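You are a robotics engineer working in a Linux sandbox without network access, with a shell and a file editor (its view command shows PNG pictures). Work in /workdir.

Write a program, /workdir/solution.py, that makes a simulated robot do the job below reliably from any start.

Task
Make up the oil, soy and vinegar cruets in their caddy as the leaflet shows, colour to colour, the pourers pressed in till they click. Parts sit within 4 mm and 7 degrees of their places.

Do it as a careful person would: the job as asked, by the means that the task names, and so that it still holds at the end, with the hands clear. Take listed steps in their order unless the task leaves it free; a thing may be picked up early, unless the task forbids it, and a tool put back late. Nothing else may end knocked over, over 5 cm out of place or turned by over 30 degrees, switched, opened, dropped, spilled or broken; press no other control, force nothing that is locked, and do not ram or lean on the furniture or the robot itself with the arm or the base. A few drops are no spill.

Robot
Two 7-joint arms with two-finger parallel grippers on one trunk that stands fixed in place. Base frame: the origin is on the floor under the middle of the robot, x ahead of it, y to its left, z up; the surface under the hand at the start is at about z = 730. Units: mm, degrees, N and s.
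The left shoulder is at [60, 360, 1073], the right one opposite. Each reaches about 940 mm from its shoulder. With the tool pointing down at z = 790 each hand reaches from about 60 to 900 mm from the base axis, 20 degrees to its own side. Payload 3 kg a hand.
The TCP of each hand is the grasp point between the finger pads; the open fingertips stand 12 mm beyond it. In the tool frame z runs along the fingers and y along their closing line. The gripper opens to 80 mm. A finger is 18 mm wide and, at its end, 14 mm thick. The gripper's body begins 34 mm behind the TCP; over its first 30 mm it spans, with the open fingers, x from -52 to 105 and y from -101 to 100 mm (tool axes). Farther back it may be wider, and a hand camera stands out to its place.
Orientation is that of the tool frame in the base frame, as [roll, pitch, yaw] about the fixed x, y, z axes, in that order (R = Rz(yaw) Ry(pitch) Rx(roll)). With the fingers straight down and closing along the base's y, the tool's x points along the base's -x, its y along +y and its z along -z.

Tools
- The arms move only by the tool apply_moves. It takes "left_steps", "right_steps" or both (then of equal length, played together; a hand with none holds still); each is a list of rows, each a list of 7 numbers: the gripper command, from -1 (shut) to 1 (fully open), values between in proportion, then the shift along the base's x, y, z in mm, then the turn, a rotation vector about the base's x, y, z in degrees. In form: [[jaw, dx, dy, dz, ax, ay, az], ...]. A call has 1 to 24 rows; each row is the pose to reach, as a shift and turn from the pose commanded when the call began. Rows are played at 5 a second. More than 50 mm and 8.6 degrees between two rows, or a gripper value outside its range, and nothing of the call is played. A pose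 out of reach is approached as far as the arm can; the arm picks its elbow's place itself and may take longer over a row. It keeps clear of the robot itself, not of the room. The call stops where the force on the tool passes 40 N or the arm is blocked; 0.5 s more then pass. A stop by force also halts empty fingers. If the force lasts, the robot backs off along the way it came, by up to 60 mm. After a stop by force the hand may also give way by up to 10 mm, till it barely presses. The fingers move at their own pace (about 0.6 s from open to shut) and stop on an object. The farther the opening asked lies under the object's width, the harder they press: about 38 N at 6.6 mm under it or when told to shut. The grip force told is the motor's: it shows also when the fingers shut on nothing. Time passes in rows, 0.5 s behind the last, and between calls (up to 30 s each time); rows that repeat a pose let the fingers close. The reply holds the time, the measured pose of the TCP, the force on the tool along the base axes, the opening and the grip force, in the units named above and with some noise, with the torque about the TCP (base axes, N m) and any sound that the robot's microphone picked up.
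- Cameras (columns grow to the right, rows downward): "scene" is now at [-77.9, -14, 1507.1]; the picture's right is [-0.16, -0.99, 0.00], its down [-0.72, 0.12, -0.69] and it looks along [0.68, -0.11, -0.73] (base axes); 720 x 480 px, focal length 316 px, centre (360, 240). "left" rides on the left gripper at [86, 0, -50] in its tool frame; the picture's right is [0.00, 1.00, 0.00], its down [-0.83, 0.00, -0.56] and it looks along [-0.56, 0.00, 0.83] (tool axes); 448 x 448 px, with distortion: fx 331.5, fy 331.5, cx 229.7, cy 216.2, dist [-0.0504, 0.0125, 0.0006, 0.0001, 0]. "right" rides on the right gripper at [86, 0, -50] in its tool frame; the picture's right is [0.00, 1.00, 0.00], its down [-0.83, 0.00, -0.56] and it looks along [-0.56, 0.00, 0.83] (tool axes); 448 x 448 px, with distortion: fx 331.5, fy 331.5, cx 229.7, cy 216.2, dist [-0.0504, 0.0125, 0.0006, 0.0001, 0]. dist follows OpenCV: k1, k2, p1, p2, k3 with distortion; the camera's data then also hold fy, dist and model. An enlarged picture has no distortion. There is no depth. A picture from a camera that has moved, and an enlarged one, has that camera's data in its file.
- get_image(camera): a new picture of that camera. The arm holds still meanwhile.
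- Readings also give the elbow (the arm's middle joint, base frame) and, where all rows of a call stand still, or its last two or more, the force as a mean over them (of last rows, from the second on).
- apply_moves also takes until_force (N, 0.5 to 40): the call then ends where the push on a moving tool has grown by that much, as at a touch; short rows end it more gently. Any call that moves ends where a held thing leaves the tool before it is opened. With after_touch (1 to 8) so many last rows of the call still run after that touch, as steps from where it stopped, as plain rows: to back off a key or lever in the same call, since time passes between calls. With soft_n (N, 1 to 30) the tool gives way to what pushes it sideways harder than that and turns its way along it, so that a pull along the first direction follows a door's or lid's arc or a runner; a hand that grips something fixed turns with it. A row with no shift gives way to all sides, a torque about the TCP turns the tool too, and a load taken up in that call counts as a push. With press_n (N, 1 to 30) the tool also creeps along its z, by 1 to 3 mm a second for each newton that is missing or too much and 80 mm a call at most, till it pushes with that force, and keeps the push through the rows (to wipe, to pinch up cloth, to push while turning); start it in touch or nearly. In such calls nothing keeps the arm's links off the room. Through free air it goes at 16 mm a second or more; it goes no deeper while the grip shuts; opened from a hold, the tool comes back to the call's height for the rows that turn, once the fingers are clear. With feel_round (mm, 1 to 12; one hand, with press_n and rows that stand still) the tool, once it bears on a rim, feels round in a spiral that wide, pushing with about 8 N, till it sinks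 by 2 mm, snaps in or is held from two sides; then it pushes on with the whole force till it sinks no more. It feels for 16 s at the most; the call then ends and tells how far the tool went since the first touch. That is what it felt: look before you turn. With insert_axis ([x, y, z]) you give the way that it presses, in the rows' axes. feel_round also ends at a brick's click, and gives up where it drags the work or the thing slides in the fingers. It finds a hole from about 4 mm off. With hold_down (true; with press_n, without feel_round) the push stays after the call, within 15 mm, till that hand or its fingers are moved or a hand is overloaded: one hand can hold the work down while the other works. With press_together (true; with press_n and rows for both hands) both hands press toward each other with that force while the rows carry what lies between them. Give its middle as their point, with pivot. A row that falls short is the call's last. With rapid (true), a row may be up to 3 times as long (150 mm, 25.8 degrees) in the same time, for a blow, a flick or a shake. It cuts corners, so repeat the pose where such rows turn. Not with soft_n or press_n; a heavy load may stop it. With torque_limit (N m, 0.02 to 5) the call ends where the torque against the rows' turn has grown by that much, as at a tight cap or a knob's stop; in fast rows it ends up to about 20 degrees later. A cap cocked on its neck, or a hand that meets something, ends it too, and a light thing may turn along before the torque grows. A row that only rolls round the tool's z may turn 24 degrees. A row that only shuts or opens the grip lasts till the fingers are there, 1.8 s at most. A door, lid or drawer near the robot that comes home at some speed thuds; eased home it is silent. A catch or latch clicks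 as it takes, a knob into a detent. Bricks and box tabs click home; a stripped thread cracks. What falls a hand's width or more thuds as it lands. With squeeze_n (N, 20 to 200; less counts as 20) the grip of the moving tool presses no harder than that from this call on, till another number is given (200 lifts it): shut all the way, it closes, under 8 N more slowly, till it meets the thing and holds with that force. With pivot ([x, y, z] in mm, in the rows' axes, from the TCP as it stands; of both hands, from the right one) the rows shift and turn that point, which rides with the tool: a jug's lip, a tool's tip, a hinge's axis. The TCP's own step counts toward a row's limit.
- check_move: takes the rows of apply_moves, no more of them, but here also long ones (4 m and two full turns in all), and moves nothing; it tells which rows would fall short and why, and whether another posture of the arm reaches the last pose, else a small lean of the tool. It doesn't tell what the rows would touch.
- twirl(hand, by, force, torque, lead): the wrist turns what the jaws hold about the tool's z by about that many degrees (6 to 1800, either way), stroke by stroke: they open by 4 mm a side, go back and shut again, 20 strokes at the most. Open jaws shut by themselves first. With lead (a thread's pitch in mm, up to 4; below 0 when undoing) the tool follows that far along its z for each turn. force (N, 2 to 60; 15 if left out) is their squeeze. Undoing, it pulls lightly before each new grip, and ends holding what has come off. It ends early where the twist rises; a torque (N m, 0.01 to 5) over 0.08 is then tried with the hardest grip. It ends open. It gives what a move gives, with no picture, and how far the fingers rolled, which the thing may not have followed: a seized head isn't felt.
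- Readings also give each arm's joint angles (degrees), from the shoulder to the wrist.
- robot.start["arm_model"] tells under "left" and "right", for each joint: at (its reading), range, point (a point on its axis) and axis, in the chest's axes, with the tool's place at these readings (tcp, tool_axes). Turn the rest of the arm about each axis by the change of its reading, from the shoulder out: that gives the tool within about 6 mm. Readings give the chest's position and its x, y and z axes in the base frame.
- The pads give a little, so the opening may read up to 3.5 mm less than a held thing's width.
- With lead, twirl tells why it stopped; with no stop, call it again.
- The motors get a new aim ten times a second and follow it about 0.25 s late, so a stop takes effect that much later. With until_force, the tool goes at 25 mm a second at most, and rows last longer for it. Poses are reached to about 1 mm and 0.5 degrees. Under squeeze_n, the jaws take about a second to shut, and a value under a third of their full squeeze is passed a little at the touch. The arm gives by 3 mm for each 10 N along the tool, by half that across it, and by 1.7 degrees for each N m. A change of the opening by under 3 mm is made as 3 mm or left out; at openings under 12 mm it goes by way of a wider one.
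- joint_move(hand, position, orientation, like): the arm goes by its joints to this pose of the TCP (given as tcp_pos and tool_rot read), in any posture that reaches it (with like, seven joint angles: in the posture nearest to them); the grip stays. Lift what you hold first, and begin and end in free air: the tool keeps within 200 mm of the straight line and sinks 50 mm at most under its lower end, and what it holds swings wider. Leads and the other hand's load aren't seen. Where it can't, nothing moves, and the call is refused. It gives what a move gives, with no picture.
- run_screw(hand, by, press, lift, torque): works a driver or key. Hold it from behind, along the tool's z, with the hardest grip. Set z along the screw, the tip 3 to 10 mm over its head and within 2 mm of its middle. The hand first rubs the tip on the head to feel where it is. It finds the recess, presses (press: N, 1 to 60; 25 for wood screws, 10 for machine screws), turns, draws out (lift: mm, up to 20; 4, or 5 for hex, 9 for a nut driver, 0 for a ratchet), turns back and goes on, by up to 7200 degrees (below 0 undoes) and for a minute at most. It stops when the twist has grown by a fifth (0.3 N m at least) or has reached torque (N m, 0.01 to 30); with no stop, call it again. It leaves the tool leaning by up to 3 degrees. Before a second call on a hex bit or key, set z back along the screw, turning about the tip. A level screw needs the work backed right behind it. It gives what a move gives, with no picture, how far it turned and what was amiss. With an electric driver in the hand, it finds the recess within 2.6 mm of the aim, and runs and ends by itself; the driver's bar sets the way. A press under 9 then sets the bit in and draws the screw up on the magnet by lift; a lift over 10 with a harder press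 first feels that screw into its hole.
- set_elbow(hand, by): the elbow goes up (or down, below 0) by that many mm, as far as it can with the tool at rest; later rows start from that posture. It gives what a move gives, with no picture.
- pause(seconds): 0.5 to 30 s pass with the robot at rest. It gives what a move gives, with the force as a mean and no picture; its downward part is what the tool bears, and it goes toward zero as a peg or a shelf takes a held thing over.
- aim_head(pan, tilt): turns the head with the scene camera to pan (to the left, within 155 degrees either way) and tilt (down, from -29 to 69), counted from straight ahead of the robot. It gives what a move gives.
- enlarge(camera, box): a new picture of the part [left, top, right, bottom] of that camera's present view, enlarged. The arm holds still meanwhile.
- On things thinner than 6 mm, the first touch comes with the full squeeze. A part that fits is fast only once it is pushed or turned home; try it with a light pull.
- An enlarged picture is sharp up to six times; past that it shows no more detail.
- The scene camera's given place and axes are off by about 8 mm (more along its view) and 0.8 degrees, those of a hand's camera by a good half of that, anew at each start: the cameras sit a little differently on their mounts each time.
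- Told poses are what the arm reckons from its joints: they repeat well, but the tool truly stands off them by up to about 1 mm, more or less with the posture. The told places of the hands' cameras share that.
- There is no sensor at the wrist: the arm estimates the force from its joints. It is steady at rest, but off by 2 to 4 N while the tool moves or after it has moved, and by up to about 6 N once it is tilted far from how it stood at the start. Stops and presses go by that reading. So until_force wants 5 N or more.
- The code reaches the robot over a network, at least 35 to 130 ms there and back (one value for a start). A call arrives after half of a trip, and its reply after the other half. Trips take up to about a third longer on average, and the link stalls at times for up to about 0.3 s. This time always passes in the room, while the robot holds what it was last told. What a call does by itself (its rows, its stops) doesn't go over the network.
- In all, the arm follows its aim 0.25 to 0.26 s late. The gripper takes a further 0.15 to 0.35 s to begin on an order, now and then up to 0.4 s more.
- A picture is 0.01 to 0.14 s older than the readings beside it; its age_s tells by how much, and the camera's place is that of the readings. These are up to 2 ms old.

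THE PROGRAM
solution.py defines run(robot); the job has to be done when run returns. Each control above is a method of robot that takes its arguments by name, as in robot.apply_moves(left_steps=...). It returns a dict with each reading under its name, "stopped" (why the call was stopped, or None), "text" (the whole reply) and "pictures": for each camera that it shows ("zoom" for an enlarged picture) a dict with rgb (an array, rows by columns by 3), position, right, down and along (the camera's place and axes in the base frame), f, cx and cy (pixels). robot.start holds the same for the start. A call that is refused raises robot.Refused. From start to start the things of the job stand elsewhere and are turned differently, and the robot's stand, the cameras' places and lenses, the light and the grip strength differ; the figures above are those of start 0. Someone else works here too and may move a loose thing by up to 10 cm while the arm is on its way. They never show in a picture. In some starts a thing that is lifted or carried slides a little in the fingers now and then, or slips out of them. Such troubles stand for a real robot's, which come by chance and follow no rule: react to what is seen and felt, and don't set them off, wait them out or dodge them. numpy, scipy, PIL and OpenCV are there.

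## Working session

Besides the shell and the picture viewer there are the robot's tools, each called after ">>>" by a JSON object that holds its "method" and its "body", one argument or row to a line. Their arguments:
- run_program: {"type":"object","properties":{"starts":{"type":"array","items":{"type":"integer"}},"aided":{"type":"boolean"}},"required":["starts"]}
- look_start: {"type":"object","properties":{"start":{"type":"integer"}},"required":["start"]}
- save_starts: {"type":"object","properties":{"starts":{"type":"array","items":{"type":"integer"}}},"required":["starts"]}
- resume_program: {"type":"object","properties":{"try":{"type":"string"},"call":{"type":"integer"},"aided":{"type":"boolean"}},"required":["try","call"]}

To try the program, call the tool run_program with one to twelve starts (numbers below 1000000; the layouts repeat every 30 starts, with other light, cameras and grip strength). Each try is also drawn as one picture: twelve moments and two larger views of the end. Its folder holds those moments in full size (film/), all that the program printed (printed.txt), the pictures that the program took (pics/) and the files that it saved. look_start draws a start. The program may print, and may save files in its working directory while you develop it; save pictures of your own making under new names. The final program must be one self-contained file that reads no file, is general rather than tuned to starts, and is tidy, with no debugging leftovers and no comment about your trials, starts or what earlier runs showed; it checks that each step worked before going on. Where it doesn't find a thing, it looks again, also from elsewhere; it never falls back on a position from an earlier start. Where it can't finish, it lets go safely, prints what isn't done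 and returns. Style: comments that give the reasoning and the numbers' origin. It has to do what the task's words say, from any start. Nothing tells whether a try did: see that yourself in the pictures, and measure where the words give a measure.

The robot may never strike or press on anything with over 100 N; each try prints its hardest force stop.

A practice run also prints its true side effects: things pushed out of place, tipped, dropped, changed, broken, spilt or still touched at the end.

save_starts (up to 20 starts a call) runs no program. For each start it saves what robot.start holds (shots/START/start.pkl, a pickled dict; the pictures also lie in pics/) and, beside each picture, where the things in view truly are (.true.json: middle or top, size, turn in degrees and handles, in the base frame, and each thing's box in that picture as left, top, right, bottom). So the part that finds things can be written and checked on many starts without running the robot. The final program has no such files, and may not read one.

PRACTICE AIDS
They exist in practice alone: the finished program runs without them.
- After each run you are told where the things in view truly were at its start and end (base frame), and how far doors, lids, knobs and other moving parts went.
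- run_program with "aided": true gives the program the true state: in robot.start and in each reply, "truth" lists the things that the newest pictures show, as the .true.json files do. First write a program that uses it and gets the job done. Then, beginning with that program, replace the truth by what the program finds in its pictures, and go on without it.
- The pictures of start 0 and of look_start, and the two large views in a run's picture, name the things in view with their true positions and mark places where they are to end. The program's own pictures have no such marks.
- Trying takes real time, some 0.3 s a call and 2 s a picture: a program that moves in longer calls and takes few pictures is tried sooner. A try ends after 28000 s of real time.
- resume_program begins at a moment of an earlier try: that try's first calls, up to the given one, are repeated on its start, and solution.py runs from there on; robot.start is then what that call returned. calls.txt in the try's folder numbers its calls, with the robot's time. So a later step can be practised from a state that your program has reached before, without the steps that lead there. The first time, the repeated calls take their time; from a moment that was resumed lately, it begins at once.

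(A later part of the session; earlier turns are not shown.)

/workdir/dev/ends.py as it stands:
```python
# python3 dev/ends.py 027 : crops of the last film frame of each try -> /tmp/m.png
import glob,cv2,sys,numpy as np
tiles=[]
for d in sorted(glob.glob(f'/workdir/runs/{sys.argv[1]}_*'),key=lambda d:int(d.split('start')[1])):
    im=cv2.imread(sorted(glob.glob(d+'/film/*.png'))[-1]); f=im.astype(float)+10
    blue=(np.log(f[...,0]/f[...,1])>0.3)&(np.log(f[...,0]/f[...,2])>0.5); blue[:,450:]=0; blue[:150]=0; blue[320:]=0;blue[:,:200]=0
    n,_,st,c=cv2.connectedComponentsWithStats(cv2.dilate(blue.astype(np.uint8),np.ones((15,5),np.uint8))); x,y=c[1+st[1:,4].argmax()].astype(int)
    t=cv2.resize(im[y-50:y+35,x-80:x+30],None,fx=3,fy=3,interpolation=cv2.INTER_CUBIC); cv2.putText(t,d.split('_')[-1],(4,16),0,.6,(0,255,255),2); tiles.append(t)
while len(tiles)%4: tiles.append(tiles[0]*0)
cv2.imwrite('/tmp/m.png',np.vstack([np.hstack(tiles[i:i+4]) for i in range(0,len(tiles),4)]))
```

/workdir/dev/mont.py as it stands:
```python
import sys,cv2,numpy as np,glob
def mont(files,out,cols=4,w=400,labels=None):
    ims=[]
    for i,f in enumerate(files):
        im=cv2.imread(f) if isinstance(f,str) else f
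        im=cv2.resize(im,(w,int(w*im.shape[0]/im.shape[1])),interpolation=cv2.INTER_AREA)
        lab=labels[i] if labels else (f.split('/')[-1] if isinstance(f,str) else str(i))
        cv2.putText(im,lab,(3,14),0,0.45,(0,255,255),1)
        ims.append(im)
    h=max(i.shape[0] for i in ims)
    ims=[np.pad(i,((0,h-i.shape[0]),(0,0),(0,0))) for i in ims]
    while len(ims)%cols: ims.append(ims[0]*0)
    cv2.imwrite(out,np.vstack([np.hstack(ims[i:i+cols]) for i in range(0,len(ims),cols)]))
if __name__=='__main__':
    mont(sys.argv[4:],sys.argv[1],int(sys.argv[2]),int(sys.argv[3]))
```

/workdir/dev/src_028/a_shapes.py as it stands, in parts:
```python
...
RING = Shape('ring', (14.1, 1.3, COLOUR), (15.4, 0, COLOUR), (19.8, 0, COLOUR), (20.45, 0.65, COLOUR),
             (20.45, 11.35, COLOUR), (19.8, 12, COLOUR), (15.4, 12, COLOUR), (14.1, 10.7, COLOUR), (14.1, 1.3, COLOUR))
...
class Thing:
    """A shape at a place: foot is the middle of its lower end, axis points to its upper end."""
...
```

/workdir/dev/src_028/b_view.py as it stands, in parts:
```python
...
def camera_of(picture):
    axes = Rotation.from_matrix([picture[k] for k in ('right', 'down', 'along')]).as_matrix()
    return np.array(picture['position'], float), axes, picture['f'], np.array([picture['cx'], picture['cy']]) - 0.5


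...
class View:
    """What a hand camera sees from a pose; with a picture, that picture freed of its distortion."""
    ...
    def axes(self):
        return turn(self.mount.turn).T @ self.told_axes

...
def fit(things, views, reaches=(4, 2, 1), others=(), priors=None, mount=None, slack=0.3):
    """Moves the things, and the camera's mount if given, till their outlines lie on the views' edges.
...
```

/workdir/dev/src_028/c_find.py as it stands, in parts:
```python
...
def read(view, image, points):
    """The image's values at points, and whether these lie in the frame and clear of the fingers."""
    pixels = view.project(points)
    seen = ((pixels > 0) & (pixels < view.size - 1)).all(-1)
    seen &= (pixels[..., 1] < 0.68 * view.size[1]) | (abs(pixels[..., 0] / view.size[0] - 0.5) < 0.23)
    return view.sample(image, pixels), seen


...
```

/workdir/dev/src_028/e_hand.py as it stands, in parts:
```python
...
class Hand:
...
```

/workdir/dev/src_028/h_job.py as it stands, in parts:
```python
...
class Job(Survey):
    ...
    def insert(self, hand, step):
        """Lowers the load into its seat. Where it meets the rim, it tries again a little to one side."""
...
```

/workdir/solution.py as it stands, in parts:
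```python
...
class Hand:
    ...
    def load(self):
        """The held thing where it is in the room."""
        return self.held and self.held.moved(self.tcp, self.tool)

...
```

View /tmp/m.png

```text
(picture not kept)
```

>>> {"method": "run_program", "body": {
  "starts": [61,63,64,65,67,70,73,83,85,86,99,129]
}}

```text
start 61: the program ran to its end; ended at 1017 s after 574 calls; force stops 0; side effects: none; picture: runs/028_start61/film.png
truly, at the start (base frame, mm): oil cruet middle [736.0, 212.0, 812.0], turned -177.0 degrees; drip ring middle [622.0, -426.0, 748.0], turned -68.0 degrees; dust cap middle [801.0, -60.0, 757.0], turned 80.0 degrees; soy cruet middle [678.0, 328.0, 812.0], turned 117.0 degrees; drip ring middle [581.0, -328.0, 748.0], turned -46.0 degrees; dust cap middle [652.0, -330.0, 757.0], turned -104.0 degrees; vinegar cruet middle [614.0, 213.0, 812.0], turned 126.0 degrees; drip ring middle [585.0, -514.0, 736.0], turned 143.0 degrees; dust cap middle [803.0, -461.0, 757.0], turned 76.0 degrees; pourer middle [731.0, -266.0, 758.0], turned 119.0 degrees; pourer middle [723.0, -331.0, 759.0], turned 18.0 degrees; pourer middle [733.0, -434.0, 759.0], turned -31.0 degrees; bottle caddy middle [653.0, -70.0, 762.0], turned -90.0 degrees; long bamboo board middle [673.0, -70.0, 745.0], turned -90.0 degrees
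truly, at the end (base frame, mm): oil cruet middle [653.0, 17.0, 826.0], turned 168.0 degrees; drip ring middle [653.0, 18.0, 882.0], turned -45.0 degrees; dust cap middle [653.0, 17.0, 933.0], turned -12.0 degrees; soy cruet middle [653.0, -70.0, 826.0], turned 88.0 degrees; drip ring middle [653.0, -70.0, 882.0], turned -15.0 degrees; dust cap middle [654.0, -70.0, 933.0], turned -75.0 degrees; vinegar cruet middle [653.0, -158.0, 826.0], turned 95.0 degrees; drip ring middle [653.0, -158.0, 882.0], turned 152.0 degrees; dust cap middle [653.0, -158.0, 933.0], turned 106.0 degrees; pourer middle [653.0, 17.0, 911.0], turned 53.0 degrees; pourer middle [653.0, -70.0, 911.0], turned -140.0 degrees; pourer middle [653.0, -158.0, 911.0], turned 61.0 degrees; green tray middle [423.0, -835.0, 745.0], turned -90.0 degrees
Setback: the red ring is not under the fingers
Setback: the blue ring has slipped out of the fingers
Setback: the green pourer has slipped out of the fingers

start 63: the program ran to its end; ended at 946 s after 532 calls; force stops 0; side effects: none; picture: runs/028_start63/film.png
truly, at the start (base frame, mm): oil cruet middle [645.0, 165.0, 812.0], turned 147.0 degrees; drip ring middle [506.0, -133.0, 748.0], turned 109.0 degrees; dust cap middle [854.0, -21.0, 745.0], turned 148.0 degrees; soy cruet middle [744.0, 163.0, 812.0], turned -147.0 degrees; drip ring middle [518.0, -453.0, 748.0], turned 156.0 degrees; dust cap middle [763.0, -418.0, 757.0], turned 170.0 degrees; vinegar cruet middle [540.0, -64.0, 812.0], turned 170.0 degrees; drip ring middle [556.0, -527.0, 745.0], turned -82.0 degrees; dust cap middle [735.0, -356.0, 757.0], turned 21.0 degrees; pourer middle [804.0, -175.0, 758.0], turned -117.0 degrees; pourer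 middle [701.0, -422.0, 758.0], turned 179.0 degrees; pourer middle [676.0, -525.0, 746.0], turned -167.0 degrees; bottle caddy middle [653.0, -120.0, 762.0], turned -90.0 degrees; long bamboo board middle [673.0, -120.0, 745.0], turned -90.0 degrees; cruet leaflet middle [943.0, -420.0, 863.0], turned -90.0 degrees
truly, at the end (base frame, mm): oil cruet middle [653.0, -33.0, 826.0], turned 131.0 degrees; drip ring middle [652.0, -33.0, 882.0], turned 133.0 degrees; dust cap middle [653.0, -33.0, 933.0], turned 14.0 degrees; soy cruet middle [654.0, -120.0, 826.0], turned -177.0 degrees; drip ring middle [653.0, -120.0, 882.0], turned -174.0 degrees; dust cap middle [654.0, -208.0, 933.0], turned -178.0 degrees; vinegar cruet middle [654.0, -208.0, 826.0], turned 155.0 degrees; drip ring middle [654.0, -208.0, 882.0], turned 26.0 degrees; dust cap middle [654.0, -120.0, 933.0], turned 2.0 degrees; pourer middle [653.0, -33.0, 911.0], turned -65.0 degrees; pourer middle [654.0, -120.0, 911.0], turned 74.0 degrees; pourer middle [654.0, -208.0, 911.0], turned 4.0 degrees
truly, parts that move: door lever turns from 0 (shut) to 40 (open) degrees: -0 at the start, -0 to -0 on the way, -0 at the end
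Setback: the fingers met something on their way down to the blue ring

start 64: the program ran to its end; ended at 1078 s after 610 calls; force stops 0; side effects: none; picture: runs/028_start64/film.png
truly, at the start (base frame, mm): oil cruet middle [804.0, 406.0, 812.0], turned 85.0 degrees; drip ring middle [545.0, 90.0, 745.0], turned -131.0 degrees; dust cap middle [854.0, 160.0, 757.0], turned -26.0 degrees; soy cruet middle [717.0, 371.0, 812.0], turned -70.0 degrees; drip ring middle [639.0, -281.0, 748.0], turned -50.0 degrees; dust cap middle [804.0, -288.0, 757.0], turned -79.0 degrees; vinegar cruet middle [573.0, 325.0, 812.0], turned 32.0 degrees; drip ring middle [564.0, -227.0, 748.0], turned 64.0 degrees; dust cap middle [866.0, -329.0, 745.0], turned 36.0 degrees; pourer middle [859.0, 76.0, 758.0], turned 6.0 degrees; pourer middle [714.0, -177.0, 758.0], turned 78.0 degrees; pourer middle [785.0, -216.0, 758.0], turned 112.0 degrees
truly, at the end (base frame, mm): oil cruet middle [703.0, 168.0, 826.0], turned 71.0 degrees; drip ring middle [703.0, 168.0, 882.0], turned -126.0 degrees; dust cap middle [703.0, 168.0, 933.0], turned -176.0 degrees; soy cruet middle [703.0, 81.0, 826.0], turned -100.0 degrees; drip ring middle [704.0, 81.0, 882.0], turned -8.0 degrees; dust cap middle [704.0, 81.0, 933.0], turned -48.0 degrees; vinegar cruet middle [703.0, -7.0, 826.0], turned 3.0 degrees; drip ring middle [703.0, -8.0, 882.0], turned 79.0 degrees; dust cap middle [704.0, -8.0, 933.0], turned -178.0 degrees; pourer middle [703.0, 168.0, 911.0], turned -22.0 degrees; pourer middle [703.0, 81.0, 911.0], turned 108.0 degrees; pourer middle [703.0, -7.0, 911.0], turned 107.0 degrees; green tray middle [473.0, -685.0, 745.0], turned -90.0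 degrees
Setback: the fingers met something on their way down to the red ring
Setback: the fingers met something on their way down to the red ring
Setback: the black cap is not where it was seen

start 65: the program ran to its end; ended at 1302 s after 682 calls; force stops 0; side effects: none; picture: runs/028_start65/film.png
truly, at the start (base frame, mm): oil cruet middle [728.0, 426.0, 812.0], turned -90.0 degrees; drip ring middle [536.0, -148.0, 748.0], turned -23.0 degrees; dust cap middle [774.0, -27.0, 757.0], turned -35.0 degrees; soy cruet middle [782.0, 282.0, 812.0], turned -106.0 degrees; drip ring middle [580.0, -363.0, 748.0], turned -31.0 degrees; dust cap middle [819.0, -244.0, 757.0], turned -90.0 degrees; vinegar cruet middle [555.0, 189.0, 812.0], turned 123.0 degrees; drip ring middle [511.0, -373.0, 744.0], turned 13.0 degrees; dust cap middle [720.0, -241.0, 757.0], turned 83.0 degrees; pourer middle [875.0, -8.0, 746.0], turned -68.0 degrees; pourer middle [669.0, -222.0, 758.0], turned -28.0 degrees; pourer middle [649.0, -329.0, 759.0], turned 136.0 degrees; bottle caddy middle [653.0, 30.0, 762.0], turned -90.0 degrees; long bamboo board middle [673.0, 30.0, 745.0], turned -90.0 degrees; cruet leaflet middle [943.0, -270.0, 863.0], turned -90.0 degrees
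truly, at the end (base frame, mm): oil cruet middle [654.0, 119.0, 826.0], turned -105.0 degrees; drip ring middle [654.0, 119.0, 882.0], turned -15.0 degrees; dust cap middle [654.0, 119.0, 933.0], turned 70.0 degrees; soy cruet middle [653.0, 30.0, 826.0], turned -146.0 degrees; drip ring middle [653.0, 31.0, 882.0], turned 17.0 degrees; dust cap middle [653.0, -58.0, 933.0], turned -75.0 degrees; vinegar cruet middle [653.0, -58.0, 826.0], turned 107.0 degrees; drip ring middle [653.0, -58.0, 882.0], turned -103.0 degrees; dust cap middle [653.0, 31.0, 933.0], turned 111.0 degrees; pourer middle [654.0, 119.0, 911.0], turned 34.0 degrees; pourer middle [653.0, 30.0, 911.0], turned -86.0 degrees; pourer middle [653.0, -58.0, 911.0], turned 71.0 degrees; green tray middle [423.0, -735.0, 745.0], turned -90.0 degrees
Setback: the green ring does not sit in its place
Setback: the left hand did not get where it was sent (stopped in row 4 (left hand): the held thing left the tool; the commanded pose is now the measured one)

start 67: the program ran to its end; ended at 1787 s after 886 calls; force stops 0; side effects: none; picture: runs/028_start67/film.png
truly, at the start (base frame, mm): oil cruet middle [823.0, 200.0, 812.0], turned -145.0 degrees; drip ring middle [539.0, -80.0, 748.0], turned 18.0 degrees; dust cap middle [725.0, -200.0, 757.0], turned -90.0 degrees; soy cruet middle [730.0, 157.0, 812.0], turned 146.0 degrees; drip ring middle [497.0, -384.0, 746.0], turned -137.0 degrees; dust cap middle [756.0, -394.0, 757.0], turned -124.0 degrees; vinegar cruet middle [591.0, 107.0, 812.0], turned -100.0 degrees; drip ring middle [559.0, -474.0, 748.0], turned 57.0 degrees; dust cap middle [823.0, -389.0, 757.0], turned 93.0 degrees; pourer middle [749.0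, -81.0, 758.0], turned -88.0 degrees; pourer middle [728.0, -503.0, 758.0], turned 89.0 degrees; pourer middle [670.0, -538.0, 746.0], turned -12.0 degrees; bottle caddy middle [653.0, -120.0, 762.0], turned -90.0 degrees; long bamboo board middle [673.0, -120.0, 745.0], turned -90.0 degrees
truly, at the end (base frame, mm): oil cruet middle [654.0, -32.0, 826.0], turned -162.0 degrees; drip ring middle [653.0, -32.0, 882.0], turned 5.0 degrees; dust cap middle [653.0, -207.0, 933.0], turned -154.0 degrees; soy cruet middle [653.0, -119.0, 826.0], turned 116.0 degrees; drip ring middle [653.0, -119.0, 882.0], turned -74.0 degrees; dust cap middle [654.0, -32.0, 933.0], turned -92.0 degrees; vinegar cruet middle [653.0, -207.0, 826.0], turned -94.0 degrees; drip ring middle [653.0, -208.0, 882.0], turned 7.0 degrees; dust cap middle [653.0, -119.0, 933.0], turned 114.0 degrees; pourer middle [654.0, -32.0, 911.0], turned -80.0 degrees; pourer middle [653.0, -119.0, 911.0], turned 113.0 degrees; pourer middle [653.0, -207.0, 911.0], turned 93.0 degrees
Setback: the blue cruet has slipped out of the fingers
Setback: the red ring has slipped out of the fingers
Setback: the blue ring does not sit in its place
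Setback: the right hand did not get where it was sent (stopped in row 4 (right hand): the held thing left the tool; the commanded pose is now the measured one)
Setback: the black cap has slipped out of the fingers
Setback: the black cap is not under the fingers

start 70: the program ran to its end; ended at 1356 s after 666 calls; force stops 0; side effects: none; picture: runs/028_start70/film.png
truly, at the start (base frame, mm): oil cruet middle [695.0, 293.0, 812.0], turned -164.0 degrees; drip ring middle [556.0, -108.0, 748.0], turned 150.0 degrees; dust cap middle [796.0, -197.0, 757.0], turned -10.0 degrees; soy cruet middle [755.0, 194.0, 812.0], turned 153.0 degrees; drip ring middle [510.0, -327.0, 748.0], turned 99.0 degrees; dust cap middle [740.0, -331.0, 757.0], turned -98.0 degrees; vinegar cruet middle [513.0, 54.0, 812.0], turned 103.0 degrees; drip ring middle [580.0, -441.0, 748.0], turned 29.0 degrees; dust cap middle [746.0, -385.0, 757.0], turned 173.0 degrees; pourer middle [873.0, -56.0, 746.0], turned -101.0 degrees; pourer middle [662.0, -317.0, 758.0], turned -146.0 degrees; pourer middle [757.0, -446.0, 758.0], turned -3.0 degrees; bottle caddy middle [653.0, -70.0, 762.0], turned -90.0 degrees; long bamboo board middle [673.0, -70.0, 745.0], turned -90.0 degrees
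truly, at the end (base frame, mm): oil cruet middle [653.0, 18.0, 826.0], turned 166.0 degrees; drip ring middle [653.0, 18.0, 882.0], turned 143.0 degrees; dust cap middle [653.0, 18.0, 933.0], turned 63.0 degrees; soy cruet middle [654.0, -69.0, 826.0], turned 138.0 degrees; drip ring middle [653.0, -69.0, 882.0], turned 136.0 degrees; dust cap middle [654.0, -69.0, 933.0], turned -71.0 degrees; vinegar cruet middle [654.0, -157.0, 826.0], turned 71.0 degrees; drip ring middle [654.0, -157.0, 882.0], turned 107.0 degrees; dust cap middle [654.0, -157.0, 933.0], turned -178.0 degrees; pourer middle [653.0, 18.0, 911.0], turned -1.0 degrees; pourer middle [654.0, -69.0, 911.0], turned 54.0 degrees; pourer middle [654.0, -157.0, 911.0], turned 123.0 degrees; green tray middle [423.0, -835.0, 745.0], turned -90.0 degrees
Setback: the red pourer has slipped out of the fingers
Setback: the blue ring does not sit in its place
Setback: the left hand did not get where it was sent (stopped in row 4 (left hand): the held thing left the tool; the commanded pose is now the measured one)
Setback: the blue pourer has slipped out of the fingers

start 73: the program ran to its end; ended at 1039 s after 580 calls; force stops 0; side effects: none; picture: runs/028_start73/film.png
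truly, at the start (base frame, mm): oil cruet middle [809.0, 61.0, 812.0], turned -121.0 degrees; drip ring middle [555.0, -404.0, 748.0], turned 118.0 degrees; dust cap middle [760.0, -234.0, 757.0], turned 27.0 degrees; soy cruet middle [668.0, 27.0, 812.0], turned 27.0 degrees; drip ring middle [509.0, -557.0, 748.0], turned 52.0 degrees; dust cap middle [798.0, -605.0, 757.0], turned 155.0 degrees; vinegar cruet middle [570.0, 34.0, 812.0], turned -114.0 degrees; drip ring middle [582.0, -528.0, 748.0], turned 25.0 degrees; dust cap middle [674.0, -585.0, 757.0], turned -12.0 degrees; pourer middle [775.0, -133.0, 758.0], turned -54.0 degrees; pourer middle [646.0, -414.0, 758.0], turned -179.0 degrees; pourer middle [787.0, -458.0, 758.0], turned -171.0 degrees; bottle caddy middle [653.0, -220.0, 762.0], turned -90.0 degrees; long bamboo board middle [673.0, -220.0, 745.0], turned -90.0 degrees
truly, at the end (base frame, mm): oil cruet middle [653.0, -133.0, 826.0], turned -151.0 degrees; drip ring middle [654.0, -133.0, 882.0], turned 130.0 degrees; dust cap middle [654.0, -133.0, 933.0], turned 32.0 degrees; soy cruet middle [653.0, -220.0, 826.0], turned 11.0 degrees; drip ring middle [652.0, -220.0, 882.0], turned 96.0 degrees; dust cap middle [654.0, -308.0, 933.0], turned -167.0 degrees; vinegar cruet middle [653.0, -308.0, 826.0], turned -159.0 degrees; drip ring middle [654.0, -308.0, 882.0], turned 65.0 degrees; dust cap middle [653.0, -220.0, 933.0], turned -44.0 degrees; pourer middle [653.0, -133.0, 911.0], turned 38.0 degrees; pourer middle [653.0, -220.0, 911.0], turned 176.0 degrees; pourer middle [653.0, -308.0, 911.0], turned -120.0 degrees
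truly, parts that move: door lever turns from 0 (shut) to 40 (open) degrees: -0 at the start, -0 to -0 on the way, -0 at the end

start 83: the program ran to its end; ended at 1172 s after 645 calls; force stops 0; side effects: none; picture: runs/028_start83/film.png
truly, at the start (base frame, mm): oil cruet middle [737.0, 199.0, 812.0], turned 162.0 degrees; drip ring middle [485.0, -274.0, 742.0], turned 114.0 degrees; dust cap middle [824.0, -109.0, 757.0], turned -158.0 degrees; soy cruet middle [786.0, 117.0, 812.0], turned 100.0 degrees; drip ring middle [525.0, -382.0, 748.0], turned -2.0 degrees; dust cap middle [644.0, -494.0, 757.0], turned 85.0 degrees; vinegar cruet middle [516.0, 55.0, 812.0], turned 36.0 degrees; drip ring middle [526.0, -490.0, 748.0], turned -122.0 degrees; dust cap middle [714.0, -528.0, 745.0], turned 156.0 degrees; pourer middle [866.0, -24.0, 746.0], turned 60.0 degrees; pourer middle [798.0, -359.0, 759.0], turned 32.0 degrees; pourer middle [817.0, -470.0, 758.0], turned -61.0 degrees; bottle caddy middle [653.0, -120.0, 762.0], turned -90.0 degrees; long bamboo board middle [673.0, -120.0, 745.0], turned -90.0 degrees
truly, at the end (base frame, mm): oil cruet middle [653.0, -33.0, 826.0], turned 148.0 degrees; drip ring middle [652.0, -33.0, 882.0], turned 90.0 degrees; dust cap middle [653.0, -33.0, 933.0], turned 119.0 degrees; soy cruet middle [653.0, -119.0, 826.0], turned 70.0 degrees; drip ring middle [653.0, -119.0, 882.0], turned 20.0 degrees; dust cap middle [654.0, -119.0, 933.0], turned 116.0 degrees; vinegar cruet middle [654.0, -208.0, 826.0], turned 5.0 degrees; drip ring middle [654.0, -208.0, 882.0], turned -92.0 degrees; dust cap middle [654.0, -208.0, 933.0], turned 82.0 degrees; pourer middle [653.0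, -33.0, 911.0], turned -30.0 degrees; pourer middle [653.0, -119.0, 911.0], turned 58.0 degrees; pourer middle [654.0, -208.0, 911.0], turned -36.0 degrees
truly, parts that move: third window handle turns from 0 (shut) to 90 (open) degrees: 0 at the start, 0 to 0 on the way, 0 at the end
Setback: the black cap has slipped out of the fingers

start 85: the program ran to its end; ended at 897 s after 500 calls; force stops 0; side effects: none; picture: runs/028_start85/film.png
truly, at the start (base frame, mm): oil cruet middle [761.0, 214.0, 812.0], turned -115.0 degrees; drip ring middle [532.0, -325.0, 748.0], turned 93.0 degrees; dust cap middle [768.0, -339.0, 757.0], turned 0.0 degrees; soy cruet middle [825.0, 129.0, 812.0], turned 48.0 degrees; drip ring middle [572.0, -539.0, 742.0], turned -122.0 degrees; dust cap middle [675.0, -446.0, 757.0], turned 1.0 degrees; vinegar cruet middle [638.0, 122.0, 812.0], turned 17.0 degrees; drip ring middle [499.0, -433.0, 746.0], turned -114.0 degrees; dust cap middle [714.0, -405.0, 757.0], turned 30.0 degrees; pourer middle [757.0, -193.0, 758.0], turned 136.0 degrees; pourer middle [707.0, -549.0, 747.0], turned -94.0 degrees; pourer middle [736.0, -469.0, 758.0], turned 99.0 degrees; bottle caddy middle [653.0, -120.0, 762.0], turned -90.0 degrees; long bamboo board middle [673.0, -120.0, 745.0], turned -90.0 degrees
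truly, at the end (base frame, mm): oil cruet middle [653.0, -31.0, 826.0], turned -130.0 degrees; drip ring middle [653.0, -30.0, 882.0], turned 108.0 degrees; dust cap middle [653.0, -31.0, 933.0], turned -30.0 degrees; soy cruet middle [653.0, -119.0, 826.0], turned 18.0 degrees; drip ring middle [652.0, -119.0, 882.0], turned -10.0 degrees; dust cap middle [653.0, -207.0, 933.0], turned 61.0 degrees; vinegar cruet middle [653.0, -208.0, 826.0], turned -13.0 degrees; drip ring middle [652.0, -208.0, 882.0], turned 121.0 degrees; dust cap middle [653.0, -119.0, 933.0], turned 75.0 degrees; pourer middle [653.0, -31.0, 911.0], turned 71.0 degrees; pourer middle [653.0, -119.0, 911.0], turned 5.0 degrees; pourer middle [653.0, -208.0, 911.0], turned 26.0 degrees
Setback: the blue ring is not under the fingers

start 86: the program ran to its end; ended at 1177 s after 671 calls; force stops 0; side effects: none; picture: runs/028_start86/film.png
truly, at the start (base frame, mm): oil cruet middle [848.0, 438.0, 812.0], turned -157.0 degrees; drip ring middle [556.0, 31.0, 748.0], turned 128.0 degrees; dust cap middle [874.0, 105.0, 757.0], turned -173.0 degrees; soy cruet middle [726.0, 327.0, 812.0], turned -15.0 degrees; drip ring middle [555.0, -258.0, 748.0], turned 165.0 degrees; dust cap middle [868.0, -156.0, 757.0], turned 49.0 degrees; vinegar cruet middle [558.0, 217.0, 812.0], turned -126.0 degrees; drip ring middle [638.0, -294.0, 748.0], turned -33.0 degrees; dust cap middle [826.0, -228.0, 757.0], turned -156.0 degrees; pourer middle [804.0, 133.0, 758.0], turned 76.0 degrees; pourer middle [731.0, -301.0, 758.0], turned 164.0 degrees; pourer middle [694.0, -110.0, 758.0], turned -89.0 degrees
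truly, at the end (base frame, mm): oil cruet middle [704.0, 168.0, 826.0], turned -172.0 degrees; drip ring middle [704.0, 168.0, 882.0], turned 142.0 degrees; dust cap middle [704.0, -7.0, 933.0], turned -38.0 degrees; soy cruet middle [703.0, 80.0, 826.0], turned -45.0 degrees; drip ring middle [703.0, 80.0, 882.0], turned -178.0 degrees; dust cap middle [704.0, 168.0, 933.0], turned -176.0 degrees; vinegar cruet middle [703.0, -8.0, 826.0], turned -142.0 degrees; drip ring middle [703.0, -8.0, 882.0], turned -16.0 degrees; dust cap middle [703.0, 80.0, 933.0], turned -135.0 degrees; pourer middle [704.0, 168.0, 911.0], turned -67.0 degrees; pourer middle [703.0, 80.0, 911.0], turned 105.0 degrees; pourer middle [703.0, -8.0, 911.0], turned -104.0 degrees; green tray middle [473.0, -685.0, 745.0], turned -90.0 degrees
Setback: the blue pourer has slipped out of the fingers
Setback: the black cap is not under the fingers
Setback: the black cap has slipped out of the fingers

start 99: the program ran to its end; ended at 934 s after 532 calls; force stops 0; side effects: none; picture: runs/028_start99/film.png
truly, at the start (base frame, mm): oil cruet middle [729.0, 146.0, 812.0], turned -177.0 degrees; drip ring middle [563.0, -110.0, 748.0], turned -134.0 degrees; dust cap middle [761.0, -441.0, 757.0], turned -44.0 degrees; soy cruet middle [645.0, -21.0, 812.0], turned 114.0 degrees; drip ring middle [538.0, -658.0, 736.0], turned 90.0 degrees; dust cap middle [726.0, -519.0, 757.0], turned 142.0 degrees; vinegar cruet middle [404.0, -75.0, 756.0], turned -87.0 degrees; drip ring middle [531.0, -567.0, 748.0], turned 24.0 degrees; dust cap middle [716.0, -575.0, 757.0], turned 22.0 degrees; pourer middle [906.0, -274.0, 747.0], turned 172.0 degrees; pourer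 middle [658.0, -498.0, 758.0], turned 65.0 degrees; pourer middle [714.0, -700.0, 751.0], turned 133.0 degrees; bottle caddy middle [653.0, -220.0, 762.0], turned -90.0 degrees; long bamboo board middle [673.0, -220.0, 745.0], turned -90.0 degrees
truly, at the end (base frame, mm): oil cruet middle [654.0, -132.0, 826.0], turned 153.0 degrees; drip ring middle [654.0, -132.0, 882.0], turned -137.0 degrees; dust cap middle [654.0, -132.0, 933.0], turned 78.0 degrees; soy cruet middle [654.0, -220.0, 826.0], turned 99.0 degrees; drip ring middle [654.0, -221.0, 882.0], turned 120.0 degrees; dust cap middle [654.0, -308.0, 933.0], turned -147.0 degrees; vinegar cruet middle [654.0, -308.0, 826.0], turned -18.0 degrees; drip ring middle [654.0, -307.0, 882.0], turned 17.0 degrees; dust cap middle [654.0, -220.0, 933.0], turned 51.0 degrees; pourer middle [654.0, -132.0, 911.0], turned -136.0 degrees; pourer middle [654.0, -220.0, 911.0], turned 94.0 degrees; pourer middle [654.0, -308.0, 911.0], turned 42.0 degrees
truly, parts that move: door lever turns from 0 (shut) to 40 (open) degrees: -0 at the start, -0 to -0 on the way, -0 at the end
Setback: the black cap is not under the fingers

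start 129: the program ran to its end; ended at 1128 s after 622 calls; force stops 0; side effects: none; picture: runs/028_start129/film.png
truly, at the start (base frame, mm): oil cruet middle [729.0, 146.0, 812.0], turned -177.0 degrees; drip ring middle [563.0, -110.0, 748.0], turned -134.0 degrees; dust cap middle [761.0, -441.0, 757.0], turned -44.0 degrees; soy cruet middle [645.0, -21.0, 812.0], turned 114.0 degrees; drip ring middle [537.0, -659.0, 736.0], turned 90.0 degrees; dust cap middle [726.0, -519.0, 757.0], turned 142.0 degrees; vinegar cruet middle [404.0, -75.0, 756.0], turned -87.0 degrees; drip ring middle [531.0, -567.0, 748.0], turned 23.0 degrees; dust cap middle [716.0, -576.0, 757.0], turned 22.0 degrees; pourer middle [906.0, -274.0, 747.0], turned 172.0 degrees; pourer middle [657.0, -498.0, 758.0], turned 65.0 degrees; pourer middle [714.0, -701.0, 751.0], turned 133.0 degrees; bottle caddy middle [653.0, -220.0, 762.0], turned -90.0 degrees; long bamboo board middle [673.0, -220.0, 745.0], turned -90.0 degrees
truly, at the end (base frame, mm): oil cruet middle [653.0, -132.0, 826.0], turned 153.0 degrees; drip ring middle [653.0, -131.0, 882.0], turned -133.0 degrees; dust cap middle [654.0, -131.0, 933.0], turned -133.0 degrees; soy cruet middle [653.0, -220.0, 826.0], turned 127.0 degrees; drip ring middle [653.0, -219.0, 882.0], turned 109.0 degrees; dust cap middle [653.0, -219.0, 933.0], turned 173.0 degrees; vinegar cruet middle [654.0, -308.0, 826.0], turned -16.0 degrees; drip ring middle [654.0, -309.0, 882.0], turned 42.0 degrees; dust cap middle [654.0, -309.0, 933.0], turned -159.0 degrees; pourer middle [653.0, -132.0, 911.0], turned -108.0 degrees; pourer middle [653.0, -220.0, 911.0], turned 94.0 degrees; pourer middle [654.0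, -308.0, 911.0], turned -42.0 degrees
Setback: the green well is not where it was
Setback: the blue pourer has slipped out of the fingers
```

```bash
cd /workdir; cp solution.py dev/solution_028.py; python3 dev/ends.py 028; cp /tmp/m.png /tmp/ends.png; cat > dev/plist.py <<'E'
# python3 dev/plist.py RUN [first last]: pictures with the point they look at (on z=level)
import json,glob,os,sys,numpy as np
d=glob.glob(f'/workdir/runs/{sys.argv[1]}')[0]
fs=sorted(glob.glob(d+'/pics/*.json'),key=lambda f:int(os.path.basename(f).split('_')[0]))
calls=[l.split() for l in open(d+'/calls.txt')]; calls=[c for c in calls if c[-1] in('get_image','enlarge')]
fs=[f for f in fs if not os.path.basename(f).startswith('000')]
a,b=map(int,sys.argv[2:4]) if len(sys.argv)>2 else (0,9999)
for f,c in zip(fs,calls):
    if a<=int(c[0])<=b:
        j=json.load(open(f)); print(c[0],os.path.basename(f)[:-5],np.round(j['position']).astype(int).tolist(),int(j['f']),end=' | ')
E
python3 dev/plist.py 028_start65 200 400
```

```text
200 230_zoom [491, -380, 838] 853 | 205 235_zoom [491, -380, 833] 587 | 209 239_zoom [584, -29, 993] 597 | 210 240_zoom [584, -29, 993] 1199 | 214 245_zoom [584, -29, 968] 594 | 218 249_zoom [584, -30, 970] 600 | 223 254_zoom [584, -29, 993] 835 | 226 258_left [549, 86, 1055] 331 | 227 259_zoom [549, 86, 1055] 1254 | 229 261_left [681, 141, 1056] 331 | 230 262_zoom [681, 141, 1056] 1254 | 232 264_left [550, 86, 1066] 331 | 233 265_zoom [550, 86, 1066] 1254 | 235 267_left [681, 141, 1065] 331 | 236 268_zoom [681, 141, 1065] 1254 | 239 271_zoom [582, 95, 968] 784 | 264 298_zoom [375, -20, 820] 549 | 274 309_right [342, -150, 910] 331 | 275 310_zoom [342, -150, 910] 1309 | 277 312_right [345, -7, 910] 331 | 278 313_zoom [345, -7, 910] 1308 | 285 321_zoom [386, -9, 828] 790 |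 290 327_zoom [386, -9, 821] 532 | 296 333_zoom [572, 67, 993] 533 | 297 334_zoom [572, 67, 993] 1106 | 302 339_zoom [572, 67, 994] 777 | 308 346_right [392, -369, 918] 331 | 309 347_zoom [392, -369, 918] 1309 | 311 349_right [484, -260, 917] 331 | 312 350_zoom [484, -260, 917] 1309 | 315 353_zoom [538, -333, 868] 893 | 321 359_zoom [539, -334, 863] 656 | 326 365_zoom [376, 18, 819] 609 | 335 374_left [342, 149, 910] 331 | 336 375_zoom [342, 149, 910] 1254 | 338 378_left [481, 188, 910] 331 | 339 379_zoom [481, 188, 910] 1254 | 342 382_zoom [473, 156, 826] 786 | 347 387_zoom [473, 156, 822] 532 | 353 393_zoom [584, -3, 992] 525 | 354 394_zoom [584, -3, 992] 1098 | 359 400_zoom [586, -1, 994] 776 | 365 406_right [315, -88, 920] 331 | 366 407_zoom [315, -89, 920] 927 | 368 409_right [293, 52, 920] 331 | 369 410_zoom [293, 52, 920] 927 | 372 413_zoom [400, -114, 807] 685 | 377 419_zoom [400, -116, 793] 561 | 382 424_zoom [403, 15, 891] 706 | 389 431_right [307, -87, 936] 331 | 390 432_zoom [307, -87, 936] 933 | 392 434_right [283, 54, 936] 331 | 393 435_zoom [283, 54, 936] 928 | 396 438_zoom [325, -62, 871] 702 | 
```

View /tmp/ends.png

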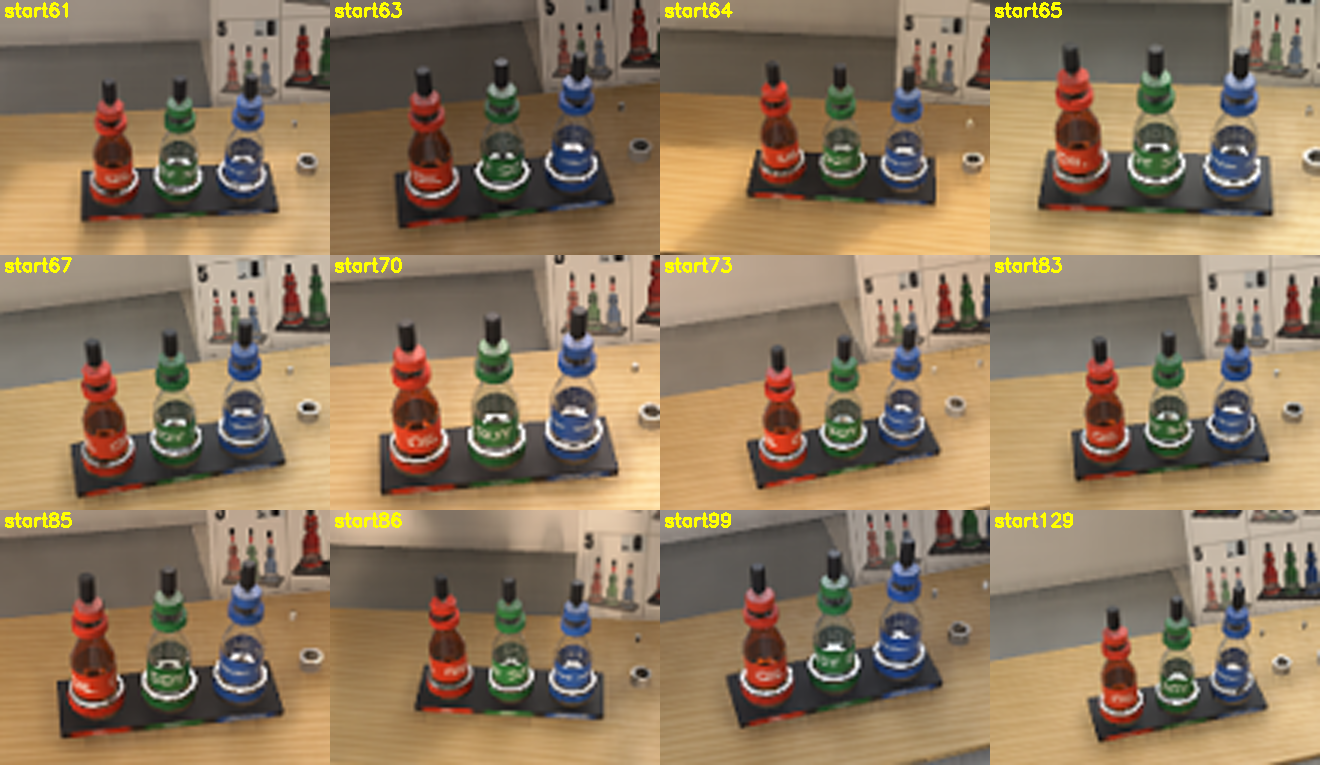

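```bash
cd /workdir && python3 - <<'E'
import sys; sys.path.insert(0,'/workdir/dev')
from mont import mont
d='/workdir/runs/028_start65/pics/'
mont([d+f'{n}_zoom.png' for n in (230,235,239,240,245,249,254,259,262,271,298,310)],'/tmp/m.png',4,320)
E
sed -n 205,275p runs/028_start65/calls.txt | tr '\n' ';'; echo; python3 dev/plist.py 028_start67 200 520; echo; echo; python3 dev/plist.py 028_start70 230 420
```

```text
205 382.7 s enlarge;206 385.2 s apply_moves;207 388.6 s apply_moves;208 389.7 s apply_moves;209 389.7 s enlarge;210 390.2 s enlarge;211 391.2 s apply_moves;212 393.5 s apply_moves;213 394.6 s apply_moves;214 394.7 s enlarge;215 396.1 s apply_moves;216 398.7 s apply_moves;217 399.8 s apply_moves;218 399.8 s enlarge;219 401.3 s apply_moves;220 403.4 s apply_moves;221 404.8 s apply_moves;222 406.3 s apply_moves;223 406.4 s enlarge;224 410.9 s apply_moves;225 414.8 s apply_moves;226 414.9 s get_image;227 414.9 s enlarge;228 418.7 s apply_moves;229 418.7 s get_image;230 418.8 s enlarge;231 423.8 s apply_moves;232 423.8 s get_image;233 423.9 s enlarge;234 427.6 s apply_moves;235 427.7 s get_image;236 427.8 s enlarge;237 434.9 s apply_moves;238 436.1 s apply_moves;239 436.1 s enlarge;240 437.1 s apply_moves;241 438.8 s apply_moves;242 440.2 s apply_moves;243 441.3 s apply_moves;244 442.7 s apply_moves;245 444.1 s apply_moves;246 445.5 s apply_moves;247 446.9 s apply_moves;248 447.8 s apply_moves;249 448.9 s apply_moves;250 449.9 s apply_moves;251 451.2 s apply_moves;252 452.2 s apply_moves;253 453.3 s apply_moves;254 454.8 s apply_moves;255 455.9 s apply_moves;256 457.3 s apply_moves;257 458.7 s apply_moves;258 459.8 s apply_moves;259 461.3 s apply_moves;260 467.1 s apply_moves;261 472.4 s apply_moves;262 476.4 s apply_moves;263 478.7 s apply_moves;264 478.7 s enlarge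;265 480.1 s apply_moves;266 481.9 s apply_moves;267 483.2 s apply_moves;268 485.0 s apply_moves;269 490.4 s apply_moves;270 495.8 s apply_moves;271 501.1 s apply_moves;272 505.4 s apply_moves;273 509.2 s apply_moves;274 509.2 s get_image;275 509.3 s enlarge;
200 231_left [436, 180, 935] 331 | 201 232_zoom [436, 180, 935] 525 | 203 235_left [532, 267, 935] 331 | 204 236_zoom [532, 267, 935] 527 | 209 241_zoom [505, 86, 959] 531 | 214 247_zoom [505, 84, 950] 385 | 218 251_zoom [568, -231, 995] 386 | 219 252_zoom [568, -231, 995] 1128 | 224 257_zoom [568, -231, 981] 520 | 228 262_right [436, -139, 922] 331 | 229 263_zoom [436, -139, 922] 1345 | 231 265_right [454, 2, 922] 331 | 232 266_zoom [454, 2, 922] 1345 | 235 269_zoom [470, -138, 838] 893 | 242 277_right [416, -59, 1101] 331 | 244 279_right [458, -176, 1100] 331 | 246 281_right [579, -196, 1101] 331 | 248 283_right [660, -81, 1101] 331 | 251 286_right [435, -140, 923] 331 | 252 287_zoom [435, -140, 922] 1358 | 254 290_right [453, 2, 922] 331 | 255 291_zoom [453, 2, 922] 1345 | 258 294_zoom [452, -112, 837] 894 | 263 299_zoom [453, -112, 833] 625 | 267 303_zoom [568, -61, 993] 631 | 268 304_zoom [568, -61, 993] 1249 | 272 308_zoom [568, -64, 969] 634 | 276 313_zoom [567, -64, 968] 631 | 281 318_zoom [569, -63, 994] 870 | 283 320_right [379, -378, 919] 331 | 284 321_zoom [379, -378, 919] 1345 | 286 323_right [472, -271, 918] 331 | 287 324_zoom [472, -271, 918] 1345 | 290 327_zoom [428, -384, 866] 1091 | 296 334_zoom [429, -385, 860] 772 | 300 338_zoom [430, -250, 866] 869 | 306 344_right [324, -276, 909] 331 | 307 345_zoom [324, -276, 909] 1345 | 309 348_right [373, -142, 910] 331 | 310 349_zoom [373, -142, 910] 1345 | 315 354_zoom [405, -158, 827] 866 | 320 359_zoom [405, -158, 822] 595 | 324 363_zoom [601, -48, 993]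 597 | 325 364_zoom [601, -48, 993] 1207 | 330 370_zoom [601, -49, 994] 844 | 333 373_right [443, -449, 922] 331 | 334 374_zoom [443, -449, 922] 1346 | 336 376_right [554, -359, 922] 331 | 337 377_zoom [554, -359, 922] 1345 | 340 380_zoom [478, -438, 838] 894 | 345 385_zoom [477, -438, 832] 622 | 349 390_zoom [563, -216, 991] 625 | 350 391_zoom [563, -216, 991] 1238 | 355 396_zoom [564, -216, 993] 870 | 357 398_right [538, -238, 1055] 331 | 358 399_zoom [538, -238, 1055] 1345 | 360 401_right [595, -107, 1055] 331 | 361 402_zoom [595, -107, 1055] 1345 | 363 404_right [538, -238, 1065] 331 | 364 405_zoom [538, -238, 1065] 1345 | 366 407_right [594, -108, 1065] 331 | 367 408_zoom [594, -108, 1065] 1345 | 371 413_zoom [676, -296, 981] 942 | 395 438_zoom [371, -199, 832] 674 | 401 444_right [333, -215, 910] 331 | 402 445_zoom [333, -215, 910] 1345 | 404 447_right [357, -74, 910] 331 | 405 448_zoom [357, -74, 910] 1346 | 408 451_zoom [353, -191, 826] 894 | 413 456_zoom [352, -192, 820] 622 | 419 463_zoom [564, -216, 992] 628 | 420 464_zoom [564, -216, 992] 1249 | 425 469_zoom [564, -216, 992] 865 | 428 472_right [351, -81, 936] 331 | 429 473_zoom [351, -81, 936] 958 | 431 475_right [337, 60, 936] 331 | 432 476_zoom [337, 60, 936] 959 | 435 480_zoom [374, -63, 871] 730 | 440 485_zoom [373, -64, 849] 425 | 446 491_zoom [576, -76, 1021] 426 | 447 492_zoom [576, -76, 1021] 1480 | 454 500_zoom [576, -78, 1029] 689 | 460 506_right [599, -510, 932] 331 | 461 507_zoom [599, -510, 932] 958 | 463 509_right [714, -455, 962] 331 | 464 510_zoom [714, -455, 962] 958 | 468 514_zoom [713, -614, 819] 730 | 473 520_zoom [714, -614, 805] 599 | 479 526_zoom [447, -221, 891] 754 | 486 533_right [324, -276, 936] 331 | 487 534_zoom [324, -276, 936] 959 | 489 536_right [373, -142, 936] 331 | 490 537_zoom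 [373, -142, 936] 959 | 496 544_zoom [392, -166, 872] 697 | 501 549_zoom [392, -166, 851] 403 | 505 553_zoom [590, -59, 1022] 404 | 506 554_zoom [590, -58, 1022] 1452 | 512 560_zoom [590, -58, 1030] 663 | 517 566_right [620, -525, 950] 331 | 518 567_zoom [620, -525, 950] 959 | 520 569_right [701, -428, 920] 331 | 

231 263_right [567, -326, 922] 331 | 232 264_zoom [567, -326, 922] 1333 | 235 267_zoom [490, -434, 838] 889 | 240 272_zoom [490, -435, 833] 615 | 244 276_zoom [572, -196, 993] 623 | 245 277_zoom [572, -196, 993] 1239 | 250 283_zoom [573, -197, 993] 860 | 252 285_right [540, -196, 1056] 331 | 253 286_zoom [540, -196, 1056] 1333 | 255 288_right [586, -61, 1056] 331 | 256 289_zoom [586, -61, 1056] 1333 | 258 291_right [542, -196, 1066] 331 | 259 292_zoom [542, -196, 1066] 1333 | 261 294_right [587, -61, 1066] 331 | 262 295_zoom [587, -61, 1066] 1333 | 267 301_zoom [605, -76, 970] 913 | 293 329_zoom [394, -166, 820] 660 | 304 341_right [324, -276, 909] 331 | 305 342_zoom [324, -276, 909] 1333 | 307 344_right [374, -142, 910] 331 | 308 345_zoom [374, -142, 910] 1333 | 317 355_zoom [406, -158, 827] 916 | 322 360_zoom [407, -157, 822] 642 | 328 367_zoom [585, -101, 993] 645 | 329 368_zoom [585, -101, 993] 1281 | 334 373_zoom [585, -100, 994] 886 | 340 379_right [367, -151, 920] 331 | 341 380_zoom [367, -151, 920] 952 | 343 383_right [377, -9, 920] 331 | 344 384_zoom [377, -9, 920] 952 | 348 388_zoom [455, -196, 808] 716 | 353 393_zoom [455, -196, 794] 585 | 357 397_zoom [449, -60, 891] 731 | 364 405_right [343, -150, 936] 331 | 365 406_zoom [343, -150, 936] 946 | 367 408_right [345, -7, 936] 331 | 368 409_zoom [345, -7, 936] 945 | 376 418_zoom [374, -20, 872] 733 | 381 423_zoom [376, -19, 850] 437 | 387 429_zoom [577, 62, 1022] 437 | 388 430_zoom [577, 62, 1022] 1511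 | 394 436_zoom [576, 61, 1030] 702 | 401 444_right [540, -290, 932] 331 | 402 445_zoom [540, -290, 932] 946 | 404 447_right [634, -425, 932] 331 | 405 448_zoom [634, -425, 932] 945 | 410 453_zoom [747, -250, 820] 713 | 415 459_zoom [748, -249, 806] 585 | 420 464_zoom [449, -140, 891] 731 | 
```

View /tmp/m.png

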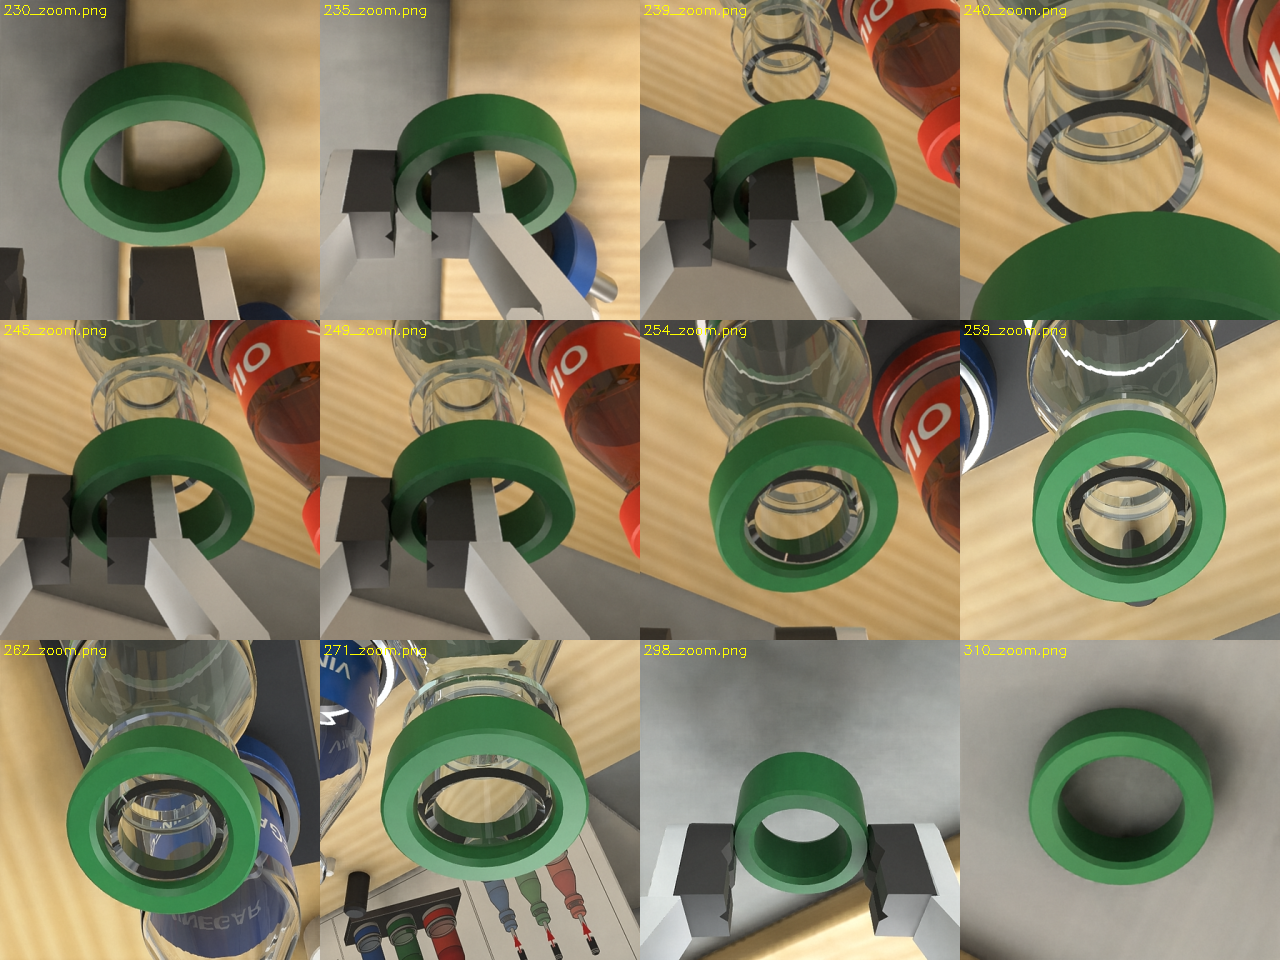

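```bash
cd /workdir && cat > /tmp/wedge.py <<'E'
exec(open('/workdir/dev/dv.py').read())
def view(d,n,mounts,side):
    j=json.load(open(f'{d}/pics/{n}.json')); j['rgb']=cv2.imread(f'{d}/pics/{n}.png')[:,:,::-1]
    m=mounts[side]; eye,axes,_,_=camera_of(j); tool=axes.T@m.axes; tcp=eye-tool@m.eye
    return View(m,tcp,tool,80,None,j)
st=pickle.load(open('/workdir/shots/0/start.pkl','rb'))
ims=[]
for s,side,ns,col,xy in ((65,'left',(259,262),'green',(653,30)),(67,'right',(399,402),'blue',(653,-207)),(70,'right',(286,289),'blue',(654,-157))):
    d=f'/workdir/runs/028_start{s}'
    M={h:Hand(type('R',(),{'start':st}),h).mount for h in('left','right')}
    V=[view(d,f'{n}_zoom',M,side) for n in ns]
    best=None
    for z in (886,892,898):
        r=Thing(RING,col,[*xy,z]); sh=fit([r],V,(8,4,2,0.8),slack=3)[0]
        if not best or sh>best[0]: best=(sh,r)
    r=best[1]; print(s,'%.2f'%best[0],r.foot-[*xy,756],r.axis,'tilt %.1f'%r.tilt)
    ims+=[cv2.resize(v.raw[:,:,::-1],(400,400)) for v in V]
cv2.imwrite('/tmp/m.png',np.vstack([np.hstack(ims[0::2]),np.hstack(ims[1::2])]))
E
OMP_NUM_THREADS=1 python3 /tmp/wedge.py; grep -h -A1 "DBG verify.*ring" runs/02[2-6]*/printed.txt | cut -c1-200
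```

```text
65 0.84 [  2.41   0.84 137.32] [-0.13  0.13  0.98] tilt 10.8
67 0.85 [  2.77  -1.62 122.53] [ 0.08 -0.18  0.98] tilt 11.4
70 0.83 [ -0.17  -3.98 123.26] [-0.06  0.15  0.99] tilt 9.3
  DBG verify green ring [0.95 0.95 0.95 0.95 0.95 0.55 0.55 0.87 0.95 0.95 0.95 0.95 0.49] [-0.79  0.21 13.74] tilt 16.9
Setback: the green ring does not sit in its place
--
  DBG verify green ring [0.49 1.   1.   1.   1.   0.3  0.23 0.44 0.36 1.   1.   1.   0.35] [-0.27 -2.27 13.24] tilt 16.8
Setback: the green ring does not sit in its place
```

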